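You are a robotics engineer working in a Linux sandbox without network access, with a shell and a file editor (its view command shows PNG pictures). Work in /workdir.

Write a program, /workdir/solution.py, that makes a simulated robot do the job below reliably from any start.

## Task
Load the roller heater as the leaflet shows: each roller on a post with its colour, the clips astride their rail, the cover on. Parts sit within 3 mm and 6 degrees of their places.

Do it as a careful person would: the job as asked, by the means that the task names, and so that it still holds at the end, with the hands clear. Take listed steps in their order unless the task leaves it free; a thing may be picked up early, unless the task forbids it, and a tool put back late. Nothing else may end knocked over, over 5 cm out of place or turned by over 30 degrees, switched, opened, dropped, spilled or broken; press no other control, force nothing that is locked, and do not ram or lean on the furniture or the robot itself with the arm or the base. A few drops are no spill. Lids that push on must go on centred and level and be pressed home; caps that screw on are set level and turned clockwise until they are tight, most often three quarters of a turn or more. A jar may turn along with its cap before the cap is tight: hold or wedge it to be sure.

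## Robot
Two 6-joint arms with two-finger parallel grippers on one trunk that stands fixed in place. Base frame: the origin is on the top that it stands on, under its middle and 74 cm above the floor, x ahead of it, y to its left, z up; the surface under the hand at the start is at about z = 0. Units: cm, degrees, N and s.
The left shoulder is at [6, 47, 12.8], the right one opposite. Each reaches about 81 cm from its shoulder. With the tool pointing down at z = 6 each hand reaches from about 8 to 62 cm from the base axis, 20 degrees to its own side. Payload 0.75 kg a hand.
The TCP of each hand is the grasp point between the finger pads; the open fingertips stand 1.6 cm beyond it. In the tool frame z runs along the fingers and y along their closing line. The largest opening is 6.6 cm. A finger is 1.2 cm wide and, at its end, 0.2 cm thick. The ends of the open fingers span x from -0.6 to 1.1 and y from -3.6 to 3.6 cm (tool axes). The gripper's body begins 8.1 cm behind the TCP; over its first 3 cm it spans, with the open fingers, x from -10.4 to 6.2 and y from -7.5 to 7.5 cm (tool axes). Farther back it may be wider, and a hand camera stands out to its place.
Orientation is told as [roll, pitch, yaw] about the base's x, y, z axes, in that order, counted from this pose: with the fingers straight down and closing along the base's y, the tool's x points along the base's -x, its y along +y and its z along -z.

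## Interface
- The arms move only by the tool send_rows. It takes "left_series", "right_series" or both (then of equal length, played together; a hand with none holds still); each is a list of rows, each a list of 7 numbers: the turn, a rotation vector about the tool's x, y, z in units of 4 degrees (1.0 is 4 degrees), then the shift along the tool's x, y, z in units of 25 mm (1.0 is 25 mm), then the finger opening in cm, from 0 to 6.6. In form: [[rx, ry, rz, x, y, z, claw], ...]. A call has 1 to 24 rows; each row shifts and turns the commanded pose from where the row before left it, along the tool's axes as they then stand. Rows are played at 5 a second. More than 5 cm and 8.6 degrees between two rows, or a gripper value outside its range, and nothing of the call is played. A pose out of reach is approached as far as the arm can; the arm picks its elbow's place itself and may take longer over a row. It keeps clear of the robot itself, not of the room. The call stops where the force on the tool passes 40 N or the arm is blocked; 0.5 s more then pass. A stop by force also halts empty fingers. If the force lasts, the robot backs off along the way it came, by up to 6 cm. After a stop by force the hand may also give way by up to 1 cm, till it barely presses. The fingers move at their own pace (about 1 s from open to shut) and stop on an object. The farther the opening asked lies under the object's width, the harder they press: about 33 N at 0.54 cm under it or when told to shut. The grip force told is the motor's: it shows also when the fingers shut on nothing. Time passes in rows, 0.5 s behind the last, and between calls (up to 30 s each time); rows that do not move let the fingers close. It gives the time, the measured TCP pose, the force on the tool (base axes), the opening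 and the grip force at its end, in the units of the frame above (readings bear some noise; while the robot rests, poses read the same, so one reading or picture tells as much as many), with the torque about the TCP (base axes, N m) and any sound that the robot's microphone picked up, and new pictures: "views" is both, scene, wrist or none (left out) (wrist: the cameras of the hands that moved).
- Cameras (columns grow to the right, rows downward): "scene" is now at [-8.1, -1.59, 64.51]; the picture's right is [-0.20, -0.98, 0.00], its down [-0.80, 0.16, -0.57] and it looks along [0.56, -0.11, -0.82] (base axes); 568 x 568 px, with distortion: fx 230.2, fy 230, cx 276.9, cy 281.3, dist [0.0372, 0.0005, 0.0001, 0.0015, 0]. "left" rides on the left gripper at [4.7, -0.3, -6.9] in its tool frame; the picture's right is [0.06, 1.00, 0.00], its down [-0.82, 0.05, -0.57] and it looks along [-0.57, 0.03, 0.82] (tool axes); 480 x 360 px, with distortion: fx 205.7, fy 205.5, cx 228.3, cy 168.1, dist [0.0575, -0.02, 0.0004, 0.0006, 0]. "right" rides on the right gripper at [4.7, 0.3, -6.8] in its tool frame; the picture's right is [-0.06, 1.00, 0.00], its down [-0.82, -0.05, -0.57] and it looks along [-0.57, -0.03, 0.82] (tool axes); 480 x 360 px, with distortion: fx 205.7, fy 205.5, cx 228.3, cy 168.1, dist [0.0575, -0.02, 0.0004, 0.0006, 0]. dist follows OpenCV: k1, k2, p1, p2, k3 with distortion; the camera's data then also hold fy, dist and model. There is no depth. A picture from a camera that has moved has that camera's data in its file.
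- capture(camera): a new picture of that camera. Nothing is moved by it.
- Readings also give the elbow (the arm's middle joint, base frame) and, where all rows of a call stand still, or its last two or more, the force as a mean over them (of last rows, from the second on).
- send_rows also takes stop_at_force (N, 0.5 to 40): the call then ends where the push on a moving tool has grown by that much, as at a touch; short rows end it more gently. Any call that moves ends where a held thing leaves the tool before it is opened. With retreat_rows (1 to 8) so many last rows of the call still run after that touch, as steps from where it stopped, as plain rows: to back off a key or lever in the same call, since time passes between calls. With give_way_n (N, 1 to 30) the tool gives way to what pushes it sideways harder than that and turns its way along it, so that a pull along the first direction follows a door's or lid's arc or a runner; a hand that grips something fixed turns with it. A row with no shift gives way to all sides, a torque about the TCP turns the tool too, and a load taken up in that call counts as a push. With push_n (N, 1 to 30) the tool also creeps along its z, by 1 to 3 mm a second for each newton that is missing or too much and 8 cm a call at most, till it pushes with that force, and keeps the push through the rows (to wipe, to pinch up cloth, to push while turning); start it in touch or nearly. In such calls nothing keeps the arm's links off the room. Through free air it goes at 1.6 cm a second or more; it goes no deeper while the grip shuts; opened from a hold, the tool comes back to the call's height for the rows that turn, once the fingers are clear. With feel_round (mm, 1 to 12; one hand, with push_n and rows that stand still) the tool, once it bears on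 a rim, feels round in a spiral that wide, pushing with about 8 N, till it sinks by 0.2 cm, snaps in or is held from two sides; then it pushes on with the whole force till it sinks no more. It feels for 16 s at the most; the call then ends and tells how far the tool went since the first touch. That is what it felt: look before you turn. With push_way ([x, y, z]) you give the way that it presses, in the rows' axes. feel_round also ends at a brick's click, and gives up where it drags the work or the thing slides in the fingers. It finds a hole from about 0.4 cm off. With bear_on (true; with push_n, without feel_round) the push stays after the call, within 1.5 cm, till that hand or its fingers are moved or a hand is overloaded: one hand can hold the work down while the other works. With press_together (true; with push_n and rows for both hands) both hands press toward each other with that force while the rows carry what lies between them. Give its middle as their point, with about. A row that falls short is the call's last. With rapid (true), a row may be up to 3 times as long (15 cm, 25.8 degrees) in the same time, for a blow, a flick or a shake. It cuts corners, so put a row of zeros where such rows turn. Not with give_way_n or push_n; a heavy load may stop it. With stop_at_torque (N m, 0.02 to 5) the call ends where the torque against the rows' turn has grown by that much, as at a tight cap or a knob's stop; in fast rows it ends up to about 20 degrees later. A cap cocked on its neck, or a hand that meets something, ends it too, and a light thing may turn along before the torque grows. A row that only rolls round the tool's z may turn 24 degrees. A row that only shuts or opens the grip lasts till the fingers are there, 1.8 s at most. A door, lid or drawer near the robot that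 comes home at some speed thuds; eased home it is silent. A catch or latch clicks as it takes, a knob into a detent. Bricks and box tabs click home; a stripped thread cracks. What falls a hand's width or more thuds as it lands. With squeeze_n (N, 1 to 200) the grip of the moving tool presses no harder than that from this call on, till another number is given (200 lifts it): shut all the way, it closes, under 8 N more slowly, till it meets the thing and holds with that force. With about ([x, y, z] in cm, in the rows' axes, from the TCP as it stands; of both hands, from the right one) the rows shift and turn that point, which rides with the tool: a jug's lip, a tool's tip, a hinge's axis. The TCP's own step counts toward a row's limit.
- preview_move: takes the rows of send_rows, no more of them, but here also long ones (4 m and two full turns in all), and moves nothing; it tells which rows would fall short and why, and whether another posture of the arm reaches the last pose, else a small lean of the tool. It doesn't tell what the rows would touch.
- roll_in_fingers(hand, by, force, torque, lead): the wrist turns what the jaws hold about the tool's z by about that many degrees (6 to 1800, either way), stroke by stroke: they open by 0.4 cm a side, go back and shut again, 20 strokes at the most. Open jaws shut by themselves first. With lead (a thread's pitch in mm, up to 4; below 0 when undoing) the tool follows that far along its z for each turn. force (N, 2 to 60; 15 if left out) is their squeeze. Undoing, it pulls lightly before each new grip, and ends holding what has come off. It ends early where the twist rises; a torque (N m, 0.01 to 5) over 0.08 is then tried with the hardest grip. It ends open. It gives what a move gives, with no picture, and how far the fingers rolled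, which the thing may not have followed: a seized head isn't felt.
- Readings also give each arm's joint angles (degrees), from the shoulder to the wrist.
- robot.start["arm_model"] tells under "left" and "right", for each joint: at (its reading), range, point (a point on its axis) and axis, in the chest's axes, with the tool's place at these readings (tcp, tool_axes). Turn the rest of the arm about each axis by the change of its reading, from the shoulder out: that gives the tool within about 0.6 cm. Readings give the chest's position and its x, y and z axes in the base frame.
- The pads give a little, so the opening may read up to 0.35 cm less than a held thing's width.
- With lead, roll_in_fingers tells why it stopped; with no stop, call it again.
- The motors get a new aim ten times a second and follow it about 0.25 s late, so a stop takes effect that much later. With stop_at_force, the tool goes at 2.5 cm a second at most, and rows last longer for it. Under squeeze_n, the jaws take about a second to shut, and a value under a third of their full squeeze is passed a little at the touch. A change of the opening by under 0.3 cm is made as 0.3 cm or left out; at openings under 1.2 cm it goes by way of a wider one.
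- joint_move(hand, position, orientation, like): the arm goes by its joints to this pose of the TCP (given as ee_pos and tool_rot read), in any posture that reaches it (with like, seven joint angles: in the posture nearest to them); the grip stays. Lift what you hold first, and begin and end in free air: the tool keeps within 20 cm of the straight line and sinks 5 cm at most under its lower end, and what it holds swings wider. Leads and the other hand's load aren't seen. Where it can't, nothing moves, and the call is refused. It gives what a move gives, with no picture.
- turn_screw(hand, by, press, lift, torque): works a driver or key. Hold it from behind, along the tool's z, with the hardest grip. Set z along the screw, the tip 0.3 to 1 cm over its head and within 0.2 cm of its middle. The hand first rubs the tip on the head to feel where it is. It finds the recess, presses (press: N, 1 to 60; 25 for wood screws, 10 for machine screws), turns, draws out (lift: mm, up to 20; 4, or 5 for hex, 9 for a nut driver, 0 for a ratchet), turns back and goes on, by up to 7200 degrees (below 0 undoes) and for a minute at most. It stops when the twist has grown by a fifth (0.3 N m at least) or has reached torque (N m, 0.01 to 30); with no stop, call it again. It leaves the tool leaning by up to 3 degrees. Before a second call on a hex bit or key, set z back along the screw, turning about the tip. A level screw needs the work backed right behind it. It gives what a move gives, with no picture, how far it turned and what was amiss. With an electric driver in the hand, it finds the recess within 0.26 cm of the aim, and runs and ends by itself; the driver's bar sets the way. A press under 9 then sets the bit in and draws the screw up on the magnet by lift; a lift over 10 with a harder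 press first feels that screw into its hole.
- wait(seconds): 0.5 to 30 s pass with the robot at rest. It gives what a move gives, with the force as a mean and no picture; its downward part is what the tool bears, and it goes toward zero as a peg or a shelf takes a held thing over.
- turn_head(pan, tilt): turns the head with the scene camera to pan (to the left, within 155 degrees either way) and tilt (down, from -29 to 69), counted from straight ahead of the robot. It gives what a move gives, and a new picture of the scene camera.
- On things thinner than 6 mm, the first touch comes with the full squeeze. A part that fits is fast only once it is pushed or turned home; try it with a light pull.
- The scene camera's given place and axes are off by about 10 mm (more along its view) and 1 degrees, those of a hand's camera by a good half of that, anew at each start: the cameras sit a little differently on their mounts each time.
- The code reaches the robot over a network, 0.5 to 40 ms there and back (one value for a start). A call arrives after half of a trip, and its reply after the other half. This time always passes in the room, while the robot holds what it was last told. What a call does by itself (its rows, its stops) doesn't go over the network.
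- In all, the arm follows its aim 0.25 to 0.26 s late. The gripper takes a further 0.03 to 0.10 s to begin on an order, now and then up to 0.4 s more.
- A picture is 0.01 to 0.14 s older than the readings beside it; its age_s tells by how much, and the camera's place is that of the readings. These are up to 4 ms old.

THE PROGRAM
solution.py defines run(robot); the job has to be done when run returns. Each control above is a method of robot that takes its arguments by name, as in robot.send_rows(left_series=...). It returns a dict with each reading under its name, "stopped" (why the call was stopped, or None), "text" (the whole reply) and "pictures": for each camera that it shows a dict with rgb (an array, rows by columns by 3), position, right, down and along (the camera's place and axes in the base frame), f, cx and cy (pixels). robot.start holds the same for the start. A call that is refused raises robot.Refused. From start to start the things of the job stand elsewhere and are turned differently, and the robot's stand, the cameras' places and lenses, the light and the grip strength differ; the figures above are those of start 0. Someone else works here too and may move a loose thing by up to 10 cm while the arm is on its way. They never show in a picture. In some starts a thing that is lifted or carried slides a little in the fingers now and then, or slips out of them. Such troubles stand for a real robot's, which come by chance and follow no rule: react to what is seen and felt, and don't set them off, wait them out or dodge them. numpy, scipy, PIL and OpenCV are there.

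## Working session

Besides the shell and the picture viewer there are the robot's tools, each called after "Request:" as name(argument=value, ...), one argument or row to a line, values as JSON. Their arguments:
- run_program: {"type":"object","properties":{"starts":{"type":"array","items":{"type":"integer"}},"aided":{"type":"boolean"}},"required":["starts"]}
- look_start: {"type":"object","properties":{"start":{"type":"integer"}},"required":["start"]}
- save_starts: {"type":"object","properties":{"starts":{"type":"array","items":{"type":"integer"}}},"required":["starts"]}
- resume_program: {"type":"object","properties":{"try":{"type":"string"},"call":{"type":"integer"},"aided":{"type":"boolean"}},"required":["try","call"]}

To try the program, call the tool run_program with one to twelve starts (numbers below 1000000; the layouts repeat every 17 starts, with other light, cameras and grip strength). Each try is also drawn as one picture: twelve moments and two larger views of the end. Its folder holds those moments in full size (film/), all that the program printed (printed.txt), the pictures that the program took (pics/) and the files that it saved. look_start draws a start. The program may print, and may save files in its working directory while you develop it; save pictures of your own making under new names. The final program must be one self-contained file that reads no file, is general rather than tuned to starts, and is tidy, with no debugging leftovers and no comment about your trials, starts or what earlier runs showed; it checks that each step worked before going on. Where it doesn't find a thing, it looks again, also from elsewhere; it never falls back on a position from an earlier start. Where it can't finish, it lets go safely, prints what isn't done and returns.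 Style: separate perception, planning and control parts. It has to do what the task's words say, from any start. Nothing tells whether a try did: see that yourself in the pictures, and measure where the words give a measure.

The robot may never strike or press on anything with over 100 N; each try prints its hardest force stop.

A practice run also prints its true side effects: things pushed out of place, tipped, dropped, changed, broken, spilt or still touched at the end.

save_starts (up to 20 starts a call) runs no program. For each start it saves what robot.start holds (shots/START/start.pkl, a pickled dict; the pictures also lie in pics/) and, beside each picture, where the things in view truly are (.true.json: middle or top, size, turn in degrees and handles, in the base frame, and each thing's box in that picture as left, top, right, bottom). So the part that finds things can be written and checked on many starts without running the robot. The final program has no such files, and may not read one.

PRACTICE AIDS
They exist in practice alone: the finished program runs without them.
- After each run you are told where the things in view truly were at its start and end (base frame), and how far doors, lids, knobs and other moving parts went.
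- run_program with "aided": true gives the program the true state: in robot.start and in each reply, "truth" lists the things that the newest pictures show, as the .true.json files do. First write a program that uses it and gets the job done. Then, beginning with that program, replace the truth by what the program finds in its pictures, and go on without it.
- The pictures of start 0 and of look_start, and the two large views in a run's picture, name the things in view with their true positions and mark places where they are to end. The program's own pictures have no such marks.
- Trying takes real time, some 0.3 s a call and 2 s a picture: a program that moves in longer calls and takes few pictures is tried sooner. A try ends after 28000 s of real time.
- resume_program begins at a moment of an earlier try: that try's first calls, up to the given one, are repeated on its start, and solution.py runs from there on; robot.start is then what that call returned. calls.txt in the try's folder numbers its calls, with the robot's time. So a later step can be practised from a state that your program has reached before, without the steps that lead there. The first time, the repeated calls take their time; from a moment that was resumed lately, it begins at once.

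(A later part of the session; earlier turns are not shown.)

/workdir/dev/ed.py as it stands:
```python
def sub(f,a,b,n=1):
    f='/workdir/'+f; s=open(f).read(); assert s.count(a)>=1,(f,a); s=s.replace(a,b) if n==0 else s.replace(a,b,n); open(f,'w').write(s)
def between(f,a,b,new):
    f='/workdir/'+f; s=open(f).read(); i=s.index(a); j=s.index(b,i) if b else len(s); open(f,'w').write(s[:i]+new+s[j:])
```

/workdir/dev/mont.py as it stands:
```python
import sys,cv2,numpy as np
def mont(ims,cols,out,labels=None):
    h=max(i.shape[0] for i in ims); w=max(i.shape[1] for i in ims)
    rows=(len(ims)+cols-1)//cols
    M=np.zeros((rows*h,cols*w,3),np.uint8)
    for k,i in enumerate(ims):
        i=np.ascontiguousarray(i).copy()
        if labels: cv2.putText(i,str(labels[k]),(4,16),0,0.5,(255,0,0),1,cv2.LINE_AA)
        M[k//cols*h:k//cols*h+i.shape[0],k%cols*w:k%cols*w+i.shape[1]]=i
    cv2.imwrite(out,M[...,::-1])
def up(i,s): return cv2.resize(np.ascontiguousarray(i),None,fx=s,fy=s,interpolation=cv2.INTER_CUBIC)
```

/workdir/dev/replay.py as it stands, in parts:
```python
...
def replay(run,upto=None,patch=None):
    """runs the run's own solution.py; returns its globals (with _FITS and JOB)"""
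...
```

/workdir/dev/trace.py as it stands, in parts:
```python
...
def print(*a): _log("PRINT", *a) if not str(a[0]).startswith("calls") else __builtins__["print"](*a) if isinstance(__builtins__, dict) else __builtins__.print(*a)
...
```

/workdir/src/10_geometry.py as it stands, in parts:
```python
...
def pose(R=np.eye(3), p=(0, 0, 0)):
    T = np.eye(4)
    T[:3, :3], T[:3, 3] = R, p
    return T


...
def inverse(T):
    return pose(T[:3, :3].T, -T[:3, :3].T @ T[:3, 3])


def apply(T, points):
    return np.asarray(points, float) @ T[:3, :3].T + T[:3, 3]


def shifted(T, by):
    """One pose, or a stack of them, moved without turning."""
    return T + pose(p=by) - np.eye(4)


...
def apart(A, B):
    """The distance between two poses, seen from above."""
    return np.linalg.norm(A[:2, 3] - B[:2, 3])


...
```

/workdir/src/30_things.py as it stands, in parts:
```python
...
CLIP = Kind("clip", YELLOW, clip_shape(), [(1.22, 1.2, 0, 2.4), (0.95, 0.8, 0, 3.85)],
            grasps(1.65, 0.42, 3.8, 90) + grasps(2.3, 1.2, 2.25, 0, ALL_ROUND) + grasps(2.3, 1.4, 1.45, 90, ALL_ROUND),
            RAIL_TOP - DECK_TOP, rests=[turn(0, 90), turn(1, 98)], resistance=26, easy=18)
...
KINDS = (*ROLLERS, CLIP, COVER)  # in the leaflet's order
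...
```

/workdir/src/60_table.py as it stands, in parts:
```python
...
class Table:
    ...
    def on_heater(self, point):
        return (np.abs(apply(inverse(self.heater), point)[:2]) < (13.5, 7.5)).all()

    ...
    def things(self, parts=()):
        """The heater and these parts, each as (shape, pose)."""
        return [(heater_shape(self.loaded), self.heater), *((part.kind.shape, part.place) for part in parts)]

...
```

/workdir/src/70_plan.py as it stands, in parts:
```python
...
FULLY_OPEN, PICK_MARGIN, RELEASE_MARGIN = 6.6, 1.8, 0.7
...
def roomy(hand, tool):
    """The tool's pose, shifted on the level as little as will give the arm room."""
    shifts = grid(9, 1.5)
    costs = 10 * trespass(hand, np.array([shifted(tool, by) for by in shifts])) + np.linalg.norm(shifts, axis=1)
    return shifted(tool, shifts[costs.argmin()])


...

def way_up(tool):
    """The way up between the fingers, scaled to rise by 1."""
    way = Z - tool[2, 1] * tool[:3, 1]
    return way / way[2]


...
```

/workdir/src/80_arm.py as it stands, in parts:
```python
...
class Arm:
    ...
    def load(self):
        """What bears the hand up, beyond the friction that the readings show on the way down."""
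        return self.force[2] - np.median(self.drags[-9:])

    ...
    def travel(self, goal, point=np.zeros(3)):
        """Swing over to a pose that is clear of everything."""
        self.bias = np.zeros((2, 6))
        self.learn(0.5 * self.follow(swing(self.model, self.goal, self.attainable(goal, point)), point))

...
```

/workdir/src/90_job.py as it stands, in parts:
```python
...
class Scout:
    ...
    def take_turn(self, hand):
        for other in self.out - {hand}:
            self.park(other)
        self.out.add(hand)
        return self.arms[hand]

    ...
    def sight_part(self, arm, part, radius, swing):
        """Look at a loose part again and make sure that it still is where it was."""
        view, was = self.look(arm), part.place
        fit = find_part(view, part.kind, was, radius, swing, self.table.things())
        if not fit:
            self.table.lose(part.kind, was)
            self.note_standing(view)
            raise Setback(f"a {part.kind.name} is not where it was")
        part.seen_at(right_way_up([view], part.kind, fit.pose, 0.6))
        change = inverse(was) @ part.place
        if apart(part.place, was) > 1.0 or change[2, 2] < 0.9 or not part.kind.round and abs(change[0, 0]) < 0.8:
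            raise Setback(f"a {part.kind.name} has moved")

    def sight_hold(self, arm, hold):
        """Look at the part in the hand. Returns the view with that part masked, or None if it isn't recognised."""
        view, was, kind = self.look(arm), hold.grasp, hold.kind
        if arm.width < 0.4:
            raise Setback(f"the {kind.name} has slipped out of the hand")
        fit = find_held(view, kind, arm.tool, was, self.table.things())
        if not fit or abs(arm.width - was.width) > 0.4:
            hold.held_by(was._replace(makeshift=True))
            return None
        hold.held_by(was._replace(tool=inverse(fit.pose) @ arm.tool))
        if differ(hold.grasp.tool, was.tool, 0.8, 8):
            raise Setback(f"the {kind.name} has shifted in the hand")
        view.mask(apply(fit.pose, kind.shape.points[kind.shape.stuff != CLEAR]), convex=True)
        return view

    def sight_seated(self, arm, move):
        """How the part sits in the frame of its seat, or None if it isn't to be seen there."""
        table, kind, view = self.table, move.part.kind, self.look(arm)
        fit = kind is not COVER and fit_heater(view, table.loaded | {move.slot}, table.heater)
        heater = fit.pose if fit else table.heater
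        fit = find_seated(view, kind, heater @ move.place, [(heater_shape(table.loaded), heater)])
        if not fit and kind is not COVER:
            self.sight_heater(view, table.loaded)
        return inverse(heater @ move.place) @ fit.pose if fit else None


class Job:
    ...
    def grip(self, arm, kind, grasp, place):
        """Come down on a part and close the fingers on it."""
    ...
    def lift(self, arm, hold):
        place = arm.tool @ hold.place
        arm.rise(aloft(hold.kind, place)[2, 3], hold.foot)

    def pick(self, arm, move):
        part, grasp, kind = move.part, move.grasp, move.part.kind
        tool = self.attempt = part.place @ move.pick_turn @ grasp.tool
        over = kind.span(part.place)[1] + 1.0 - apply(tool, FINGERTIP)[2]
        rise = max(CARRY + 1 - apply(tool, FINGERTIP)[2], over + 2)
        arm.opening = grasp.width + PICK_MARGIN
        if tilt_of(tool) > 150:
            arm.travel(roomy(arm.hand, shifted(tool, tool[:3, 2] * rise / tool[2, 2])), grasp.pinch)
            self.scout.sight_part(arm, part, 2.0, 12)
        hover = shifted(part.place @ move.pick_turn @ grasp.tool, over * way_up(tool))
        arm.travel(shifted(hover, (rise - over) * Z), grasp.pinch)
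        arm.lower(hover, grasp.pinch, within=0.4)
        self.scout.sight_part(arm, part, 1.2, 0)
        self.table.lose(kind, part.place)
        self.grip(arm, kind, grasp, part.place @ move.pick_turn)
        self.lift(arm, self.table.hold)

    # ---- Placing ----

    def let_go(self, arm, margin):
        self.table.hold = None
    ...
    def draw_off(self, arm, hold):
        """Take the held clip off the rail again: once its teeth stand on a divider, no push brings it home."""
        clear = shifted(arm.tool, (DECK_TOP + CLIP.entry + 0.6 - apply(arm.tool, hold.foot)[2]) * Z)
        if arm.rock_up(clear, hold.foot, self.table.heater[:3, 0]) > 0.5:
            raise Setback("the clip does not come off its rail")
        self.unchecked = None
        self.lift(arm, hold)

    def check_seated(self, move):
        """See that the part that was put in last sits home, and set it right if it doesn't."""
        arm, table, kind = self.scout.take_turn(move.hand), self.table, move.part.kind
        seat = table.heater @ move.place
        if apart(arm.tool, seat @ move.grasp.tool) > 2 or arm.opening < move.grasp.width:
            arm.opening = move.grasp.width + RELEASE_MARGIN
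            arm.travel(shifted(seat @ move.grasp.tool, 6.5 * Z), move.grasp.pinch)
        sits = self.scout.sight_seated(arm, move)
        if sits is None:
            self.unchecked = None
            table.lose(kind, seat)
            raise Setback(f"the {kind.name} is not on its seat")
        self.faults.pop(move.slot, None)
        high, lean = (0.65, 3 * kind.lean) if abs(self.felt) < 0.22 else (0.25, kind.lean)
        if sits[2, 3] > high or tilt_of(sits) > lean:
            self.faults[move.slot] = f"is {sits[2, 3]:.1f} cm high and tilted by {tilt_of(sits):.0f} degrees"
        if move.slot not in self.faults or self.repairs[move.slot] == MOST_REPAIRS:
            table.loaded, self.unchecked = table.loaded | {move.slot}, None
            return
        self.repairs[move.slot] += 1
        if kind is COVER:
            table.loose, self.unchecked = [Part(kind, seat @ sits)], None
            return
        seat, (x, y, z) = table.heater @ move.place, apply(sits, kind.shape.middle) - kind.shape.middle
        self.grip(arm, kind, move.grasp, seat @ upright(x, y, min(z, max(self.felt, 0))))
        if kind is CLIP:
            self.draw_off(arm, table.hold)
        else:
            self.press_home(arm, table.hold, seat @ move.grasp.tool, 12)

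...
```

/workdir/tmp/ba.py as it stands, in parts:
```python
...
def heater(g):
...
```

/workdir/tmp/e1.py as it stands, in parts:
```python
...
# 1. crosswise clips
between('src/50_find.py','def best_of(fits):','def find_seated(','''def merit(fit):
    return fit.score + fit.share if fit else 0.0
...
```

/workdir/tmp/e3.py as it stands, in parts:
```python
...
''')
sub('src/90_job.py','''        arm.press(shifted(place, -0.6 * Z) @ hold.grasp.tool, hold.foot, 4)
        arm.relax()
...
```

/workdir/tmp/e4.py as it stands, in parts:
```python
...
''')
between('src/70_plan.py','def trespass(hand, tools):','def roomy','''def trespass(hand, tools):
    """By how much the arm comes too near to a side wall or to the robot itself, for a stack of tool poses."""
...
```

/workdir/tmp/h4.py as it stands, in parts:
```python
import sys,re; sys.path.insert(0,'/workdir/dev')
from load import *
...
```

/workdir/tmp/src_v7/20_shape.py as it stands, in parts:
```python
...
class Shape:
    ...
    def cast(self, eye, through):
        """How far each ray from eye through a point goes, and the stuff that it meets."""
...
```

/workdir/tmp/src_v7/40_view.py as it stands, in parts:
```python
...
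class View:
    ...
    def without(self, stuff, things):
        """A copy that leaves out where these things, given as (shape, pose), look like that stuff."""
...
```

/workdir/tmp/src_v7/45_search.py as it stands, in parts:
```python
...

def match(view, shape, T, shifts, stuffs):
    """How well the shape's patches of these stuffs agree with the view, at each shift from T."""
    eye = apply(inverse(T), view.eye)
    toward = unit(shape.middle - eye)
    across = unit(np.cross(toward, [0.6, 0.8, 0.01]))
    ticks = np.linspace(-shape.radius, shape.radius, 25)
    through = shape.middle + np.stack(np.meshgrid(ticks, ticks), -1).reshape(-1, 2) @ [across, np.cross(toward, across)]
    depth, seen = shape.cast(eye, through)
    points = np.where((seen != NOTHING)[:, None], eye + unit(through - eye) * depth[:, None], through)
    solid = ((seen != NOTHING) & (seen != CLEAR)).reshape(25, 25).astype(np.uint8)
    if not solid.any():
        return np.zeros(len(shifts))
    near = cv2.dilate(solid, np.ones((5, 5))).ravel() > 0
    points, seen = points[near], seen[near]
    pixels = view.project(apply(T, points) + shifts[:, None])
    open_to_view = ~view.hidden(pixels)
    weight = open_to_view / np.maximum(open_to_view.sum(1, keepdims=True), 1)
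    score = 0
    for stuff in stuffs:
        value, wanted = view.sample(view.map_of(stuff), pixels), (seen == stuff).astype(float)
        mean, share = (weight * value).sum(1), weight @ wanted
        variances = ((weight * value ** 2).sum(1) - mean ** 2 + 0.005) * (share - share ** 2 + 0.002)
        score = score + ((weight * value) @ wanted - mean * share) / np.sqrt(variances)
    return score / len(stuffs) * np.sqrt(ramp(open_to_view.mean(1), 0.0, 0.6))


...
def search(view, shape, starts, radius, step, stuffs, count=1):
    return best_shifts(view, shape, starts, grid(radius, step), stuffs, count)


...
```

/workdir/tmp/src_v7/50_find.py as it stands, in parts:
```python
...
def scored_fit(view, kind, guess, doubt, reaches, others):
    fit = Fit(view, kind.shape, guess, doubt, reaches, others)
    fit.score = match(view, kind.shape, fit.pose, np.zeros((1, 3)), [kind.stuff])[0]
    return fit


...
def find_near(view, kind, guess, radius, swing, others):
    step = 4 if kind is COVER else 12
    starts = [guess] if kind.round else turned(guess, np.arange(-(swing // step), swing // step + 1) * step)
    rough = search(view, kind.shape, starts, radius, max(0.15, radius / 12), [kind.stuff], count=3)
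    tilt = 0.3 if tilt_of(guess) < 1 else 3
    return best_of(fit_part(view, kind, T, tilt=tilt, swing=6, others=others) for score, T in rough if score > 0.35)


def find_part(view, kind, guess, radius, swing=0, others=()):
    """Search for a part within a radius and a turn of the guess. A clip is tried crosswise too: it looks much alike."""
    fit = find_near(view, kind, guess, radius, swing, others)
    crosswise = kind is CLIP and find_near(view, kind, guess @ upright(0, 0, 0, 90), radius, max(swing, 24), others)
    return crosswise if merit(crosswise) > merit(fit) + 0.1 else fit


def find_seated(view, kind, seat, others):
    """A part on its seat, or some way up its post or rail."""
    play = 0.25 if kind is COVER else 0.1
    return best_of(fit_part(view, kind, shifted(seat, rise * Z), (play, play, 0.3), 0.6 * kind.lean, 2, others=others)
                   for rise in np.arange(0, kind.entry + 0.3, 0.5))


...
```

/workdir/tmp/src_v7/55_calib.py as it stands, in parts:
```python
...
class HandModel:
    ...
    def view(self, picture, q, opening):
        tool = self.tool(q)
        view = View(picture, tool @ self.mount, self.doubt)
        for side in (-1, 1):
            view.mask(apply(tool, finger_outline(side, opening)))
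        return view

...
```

```bash
cd /workdir && cat > tmp/e.py <<'E'
import sys; sys.path.insert(0,'/workdir/dev')
from ed import *
f='src/45_search.py'
sub(f,'''def match(view, shape, T, shifts, stuffs):
    """How well the shape's patches of these stuffs agree with the view, at each shift from T."""
''','''def match(view, shape, T, shifts, stuffs, others=()):
    """How well the shape's patches of these stuffs agree with the view, at each shift from T.

    Where one of the other things shows the same stuff, the view tells nothing.
    """
''')
sub(f,"""    if not solid.any():
        return np.zeros(len(shifts))
    near = cv2.dilate(solid, np.ones((5, 5))).ravel() > 0
""","""    near = cv2.dilate(solid, np.ones((5, 5))).ravel() > 0
    for other, place in others:
        near &= ~np.isin(other.cast(apply(inverse(place), view.eye), apply(inverse(place) @ T, through))[1], stuffs)
    if not near.any():
        return np.zeros(len(shifts))
""")
f='src/50_find.py'
sub(f,"np.zeros((1, 3)), [kind.stuff])[0]","np.zeros((1, 3)), [kind.stuff], others)[0]")
sub(f,"    rough = search(view, kind.shape, starts, radius, max(0.15, radius / 12), [kind.stuff], count=3)\n",
"    rough = search(view.without(kind.stuff, others), kind.shape, starts, radius, max(0.15, radius / 12), [kind.stuff], 3)\n")
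f='src/90_job.py'
sub(f,"""        self.grip(arm, kind, grasp, part.place @ move.pick_turn)
        self.lift(arm, self.table.hold)
""","""        self.grip(arm, kind, grasp, part.place @ move.pick_turn)
        if kind is CLIP and self.table.on_heater(part.middle):
            self.draw_off(arm, self.table.hold)
        else:
            self.lift(arm, self.table.hold)
""")
E
python3 tmp/e.py; cat > dev/cmp.py <<'E'
"""cmp.py run [names]: compare a run's finders with the current sources on the same arguments"""
import sys; sys.path.insert(0,'/workdir/dev')
import load, replay, numpy as np
run=sys.argv[1]; names=sys.argv[2].split(',') if len(sys.argv)>2 else ['find_seated','find_part','find_held']
def patch(G):
    def show(f): return 'NONE' if f is None else '%d/%d s%.2f %s'%(f.support,f.expected,f.score,G['_r'](f.pose[:3,3]))
    for n in names:
        def after(o,view,kind,*a,n=n,**k):
            if G['_depth'][0]: return
            K=load.KINDS[G['KINDS'].index(kind)]
            new=getattr(load,n)(view,K,*a,**k)
            diff=(o is None)!=(new is None) or o is not None and (abs(o.score-new.score)>.05 or np.abs(o.pose-new.pose).max()>.03)
            extra=''
            if n=='find_seated':   # the same test on an empty seat is in cmp2
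                pass
            if diff: print(len(G['_CALLS']),n,kind.name.split()[0],show(o),'->',show(new),'MOVED' if o is None or new is None or np.abs(o.pose-new.pose).max()>.03 else '',flush=True)
        G['_wrap'](G,n,after)
replay.replay(run,None,patch)
E
python3 dev/cmp.py 037_start78 & python3 dev/cmp.py 036_start78 > tmp/o2; wait; echo; cat tmp/o2
```

```text
46 find_held clip 41/52 s0.54 [41.02 1.92 13.23] -> 41/52 s0.70 [41.02 1.92 13.23] 
51 find_held clip 43/47 s0.60 [41.05 1.81 8.56] -> 43/47 s0.86 [41.05 1.81 8.56] 
77 find_seated clip NONE -> 57/72 s0.70 [41.00 1.79 5.16] MOVED
89 find_part clip NONE -> 27/31 s0.82 [41.13 2.37 5.34] MOVED
101 find_part clip 34/64 s0.41 [41.01 4.22 5.36] -> 48/58 s0.70 [41.16 2.72 5.31] MOVED
105 find_part clip NONE -> 146/162 s0.93 [41.06 1.90 4.93] MOVED
118 find_part clip 32/34 s0.59 [41.05 1.69 5.32] -> 33/35 s0.82 [41.00 1.72 4.99] MOVED
123 find_part clip 33/42 s0.53 [40.97 0.86 5.30] -> 31/42 s0.74 [41.06 1.51 5.27] MOVED
131 find_held clip 75/86 s0.80 [41.27 2.64 14.05] -> 75/86 s0.86 [41.27 2.64 14.05] 
135 find_held clip 66/77 s0.73 [41.12 1.70 13.72] -> 66/77 s0.86 [41.12 1.70 13.72] 
169 find_seated clip 48/53 s0.44 [41.14 1.53 5.38] -> 48/53 s0.68 [41.14 1.53 5.38] 

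45 find_held clip 46/55 s0.57 [41.22 1.63 13.74] -> 46/55 s0.69 [41.22 1.63 13.74] 
50 find_held clip 47/51 s0.65 [41.12 1.80 8.64] -> 47/51 s0.91 [41.12 1.80 8.64] 
78 find_seated clip 66/72 s0.50 [41.07 1.86 5.96] -> 66/72 s0.78 [41.07 1.86 5.96] 
95 find_held clip 49/68 s0.75 [41.01 2.35 13.08] -> 49/68 s0.84 [41.01 2.35 13.08] 
100 find_held clip 39/59 s0.82 [40.63 3.18 8.33] -> 39/59 s0.91 [40.63 3.18 8.33] 
132 find_seated clip 57/74 s0.57 [40.79 3.25 5.52] -> 57/74 s0.83 [40.79 3.25 5.52] 
```

```bash
cd /workdir && cat > tmp/c2.py <<'E'
import sys; sys.path.insert(0,'/workdir/dev')
import load, replay, numpy as np
run=sys.argv[1]
def patch(G):
    def show(f): return 'NONE' if f is None else '%d/%d s%.2f %s'%(f.support,f.expected,f.score,G['_r'](f.pose[:3,3]))
    KK=lambda kind: load.KINDS[G['KINDS'].index(kind)]
    def after(o,view,kind,seat,others):
        new=load.find_seated(view,KK(kind),seat,others)
        if o is None or new is None or np.abs(o.pose-new.pose).max()>.03 or new.score<.6: print(len(G['_CALLS']),'seated',kind.name,show(o),'->',show(new),flush=True)
        if kind is G['COVER']: print('cover as part',show(G['find_part'](view,kind,seat,2.0,12,others)),'->',show(load.find_part(view,KK(kind),seat,2.0,12,others)))
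    G['_wrap'](G,'find_seated',after)
    def held(view,s,arm,hold):
        j=G['JOB']
        if view and j.unchecked and hold.kind is not G['COVER']:
            f=load.find_seated(view,KK(hold.kind),j.table.heater@j.unchecked.place,j.table.things())
            if f: print(len(G['_CALLS']),'EMPTY SEAT SEEN AS FULL',hold.kind.name,show(f))
    G['_wrap'](G['Scout'],'sight_hold',held)
    def part(o,view,kind,*a):
        if G['_depth'][0]: return
        new=load.find_part(view,KK(kind),*a)
        if (o is None)!=(new is None) or o is not None and np.abs(o.pose-new.pose).max()>.03: print(len(G['_CALLS']),'part',kind.name,show(o),'->',show(new),flush=True)
    G['_wrap'](G,'find_part',part)
replay.replay(run,None,patch)
E
(for r in 033_start68 033_start76 033_start77 036_start78; do echo $r; python3 tmp/c2.py $r; done > tmp/o1 2>&1) & (for r in 033_start81 033_start82 033_start78 037_start78; do echo $r; python3 tmp/c2.py $r; done > tmp/o2 2>&1); wait; cat tmp/o1 tmp/o2
```

```text
033_start68
376 seated medium pink roller 43/47 s0.59 [27.14 -20.55 5.25] -> 43/47 s0.59 [27.14 -20.55 5.25]
461 seated small green roller 53/55 s0.66 [27.91 -6.28 5.00] -> 53/55 s0.90 [27.90 -6.26 5.04]
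599 seated clip 90/108 s0.65 [26.24 0.59 5.26] -> 92/107 s0.81 [26.20 0.58 5.54]
cover as part 140/150 s0.92 [23.67 -9.82 4.20] -> 140/150 s0.92 [23.67 -9.82 4.20]
033_start76
86 seated large purple roller 60/60 s0.86 [24.34 -1.17 4.96] -> 60/60 s0.91 [24.33 -1.09 5.04]
cover as part 150/158 s0.91 [29.99 -3.87 4.16] -> 150/158 s0.91 [29.99 -3.87 4.16]
033_start77
89 seated large purple roller 60/61 s0.84 [18.80 -12.19 4.94] -> 60/60 s0.93 [18.80 -12.29 5.02]
308 seated medium pink roller 59/59 s0.78 [22.12 -19.02 5.26] -> 59/59 s0.81 [22.12 -19.07 5.36]
373 seated medium pink roller 48/48 s0.61 [18.26 -19.61 5.32] -> 48/48 s0.78 [18.24 -19.62 5.38]
473 seated small green roller 42/45 s0.61 [25.57 -18.35 5.12] -> 41/44 s0.73 [25.51 -18.40 5.35]
cover as part 151/156 s0.81 [24.43 -14.71 4.16] -> 151/156 s0.81 [24.43 -14.71 4.16]
036_start78
cover as part 112/117 s0.96 [30.17 2.54 4.19] -> 112/117 s0.96 [30.17 2.53 4.19]
033_start81
109 seated large purple roller 59/59 s0.85 [39.50 -8.02 5.00] -> 59/59 s0.94 [39.44 -8.02 5.04]
337 seated medium pink roller 41/51 s0.49 [40.76 0.21 5.19] -> 41/51 s0.50 [40.76 0.21 5.19]
409 seated small green roller 59/65 s0.81 [34.65 4.10 5.10] -> 59/64 s0.82 [34.59 4.15 5.27]
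811 seated clip 75/90 s0.72 [23.99 7.01 5.24] -> 75/90 s0.82 [24.00 7.02 5.19]
cover as part 133/144 s0.87 [32.28 0.74 4.23] -> 133/144 s0.87 [32.28 0.74 4.23]
033_start82
78 seated large purple roller 57/57 s0.83 [22.12 1.17 5.00] -> 57/57 s0.91 [22.12 1.21 5.03]
114 seated large purple roller 59/59 s0.87 [32.18 0.93 5.01] -> 61/62 s0.93 [32.27 1.01 5.05]
295 seated medium pink roller 55/60 s0.68 [21.52 -6.15 5.17] -> 55/60 s0.83 [21.50 -6.13 5.21]
422 seated small green roller 44/46 s0.51 [32.80 -6.36 4.97] -> 44/46 s0.58 [32.80 -6.36 4.97]
cover as part 128/134 s0.89 [32.16 -2.57 4.22] -> 128/134 s0.89 [32.16 -2.57 4.21]
033_start78
161 seated large purple roller 51/51 s0.69 [25.76 6.00 5.03] -> 51/51 s0.88 [25.71 6.00 5.08]
305 seated medium pink roller 38/49 s0.42 [23.19 -1.10 5.23] -> 38/49 s0.50 [23.19 -1.10 5.23]
383 seated small green roller 52/53 s0.73 [33.57 -2.46 5.04] -> 52/53 s0.89 [33.59 -2.47 5.01]
418 seated small green roller 35/38 s0.47 [30.57 -2.02 4.97] -> 35/38 s0.47 [30.57 -2.02 4.97]
037_start78
77 seated clip NONE -> 57/72 s0.70 [41.00 1.79 5.16]
89 part clip NONE -> 27/31 s0.82 [41.13 2.37 5.34]
101 part clip 34/64 s0.41 [41.01 4.22 5.36] -> 48/58 s0.70 [41.16 2.72 5.31]
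105 part clip NONE -> 146/162 s0.93 [41.06 1.90 4.93]
118 part clip 32/34 s0.59 [41.05 1.69 5.32] -> 33/35 s0.82 [41.00 1.72 4.99]
123 part clip 33/42 s0.53 [40.97 0.86 5.30] -> 31/42 s0.74 [41.06 1.51 5.27]
cover as part 113/118 s0.96 [30.57 1.78 4.18] -> 113/118 s0.96 [30.58 1.78 4.18]
```

```bash
cd /workdir && cat > tmp/e.py <<'E'
import sys; sys.path.insert(0,'/workdir/dev')
from ed import *
f='src/90_job.py'
between(f,"    def check_seated(self, move):","        if sits is None:\n            self.unchecked = None",'''    def look_at_seat(self, arm, move):
        """How the part sits, seen from over its seat or else from along the fingers' line; None if it isn't there."""
        tool = self.table.heater @ move.place @ move.grasp.tool
        if apart(arm.tool, tool) < 2 and arm.opening > move.grasp.width:
            sits = self.scout.sight_seated(arm, move)
            if sits is not None:
                return sits
        arm.opening = move.grasp.width + RELEASE_MARGIN
        arm.travel(drawn_back(tool, 7.5), move.grasp.pinch)
        return self.scout.sight_seated(arm, move)

    def check_seated(self, move):
        """See that the part that was put in last sits home, and set it right if it doesn't."""
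        arm, table, kind = self.scout.take_turn(move.hand), self.table, move.part.kind
        sits, seat = self.look_at_seat(arm, move), table.heater @ move.place
''')
sub(f,"""        seat, (x, y, z) = table.heater @ move.place, apply(sits, kind.shape.middle) - kind.shape.middle
""","""        x, y, z = apply(sits, kind.shape.middle) - kind.shape.middle
""")
sub(f,"roomy(arm.hand, shifted(tool, tool[:3, 2] * rise / tool[2, 2]))","roomy(arm.hand, drawn_back(tool, rise))")
sub('src/70_plan.py','''def way_up(tool):''','''def drawn_back(tool, rise):
    """The tool's pose, drawn back along its fingers until it has risen by that much."""
    return shifted(tool, tool[:3, 2] * rise / tool[2, 2])


def way_up(tool):''')
E
python3 tmp/e.py; sed -n '/def look_at_seat/,/# ---- The whole job/p' src/90_job.py; dev/build.sh; awk 'length>120' src/*.py; cp -r src tmp/src_v8
```

```text
    def look_at_seat(self, arm, move):
        """How the part sits, seen from over its seat or else from along the fingers' line; None if it isn't there."""
        tool = self.table.heater @ move.place @ move.grasp.tool
        if apart(arm.tool, tool) < 2 and arm.opening > move.grasp.width:
            sits = self.scout.sight_seated(arm, move)
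            if sits is not None:
                return sits
        arm.opening = move.grasp.width + RELEASE_MARGIN
        arm.travel(drawn_back(tool, 7.5), move.grasp.pinch)
        return self.scout.sight_seated(arm, move)

    def check_seated(self, move):
        """See that the part that was put in last sits home, and set it right if it doesn't."""
        arm, table, kind = self.scout.take_turn(move.hand), self.table, move.part.kind
        sits, seat = self.look_at_seat(arm, move), table.heater @ move.place
        if sits is None:
            self.unchecked = None
            table.lose(kind, seat)
            raise Setback(f"the {kind.name} is not on its seat")
        self.faults.pop(move.slot, None)
        high, lean = (0.65, 3 * kind.lean) if abs(self.felt) < 0.22 else (0.25, kind.lean)
        if sits[2, 3] > high or tilt_of(sits) > lean:
            self.faults[move.slot] = f"is {sits[2, 3]:.1f} cm high and tilted by {tilt_of(sits):.0f} degrees"
        if move.slot not in self.faults or self.repairs[move.slot] == MOST_REPAIRS:
            table.loaded, self.unchecked = table.loaded | {move.slot}, None
            return
        self.repairs[move.slot] += 1
        if kind is COVER:
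            table.loose, self.unchecked = [Part(kind, seat @ sits)], None
            return
        x, y, z = apply(sits, kind.shape.middle) - kind.shape.middle
        self.grip(arm, kind, move.grasp, seat @ upright(x, y, min(z, max(self.felt, 0))))
        if kind is CLIP:
            self.draw_off(arm, table.hold)
        else:
            self.press_home(arm, table.hold, seat @ move.grasp.tool, 12)

    # ---- The whole job ----
2215 solution.py
    rough = search(view.without(kind.stuff, others), kind.shape, starts, radius, max(0.15, radius / 12), [kind.stuff], 3)
```

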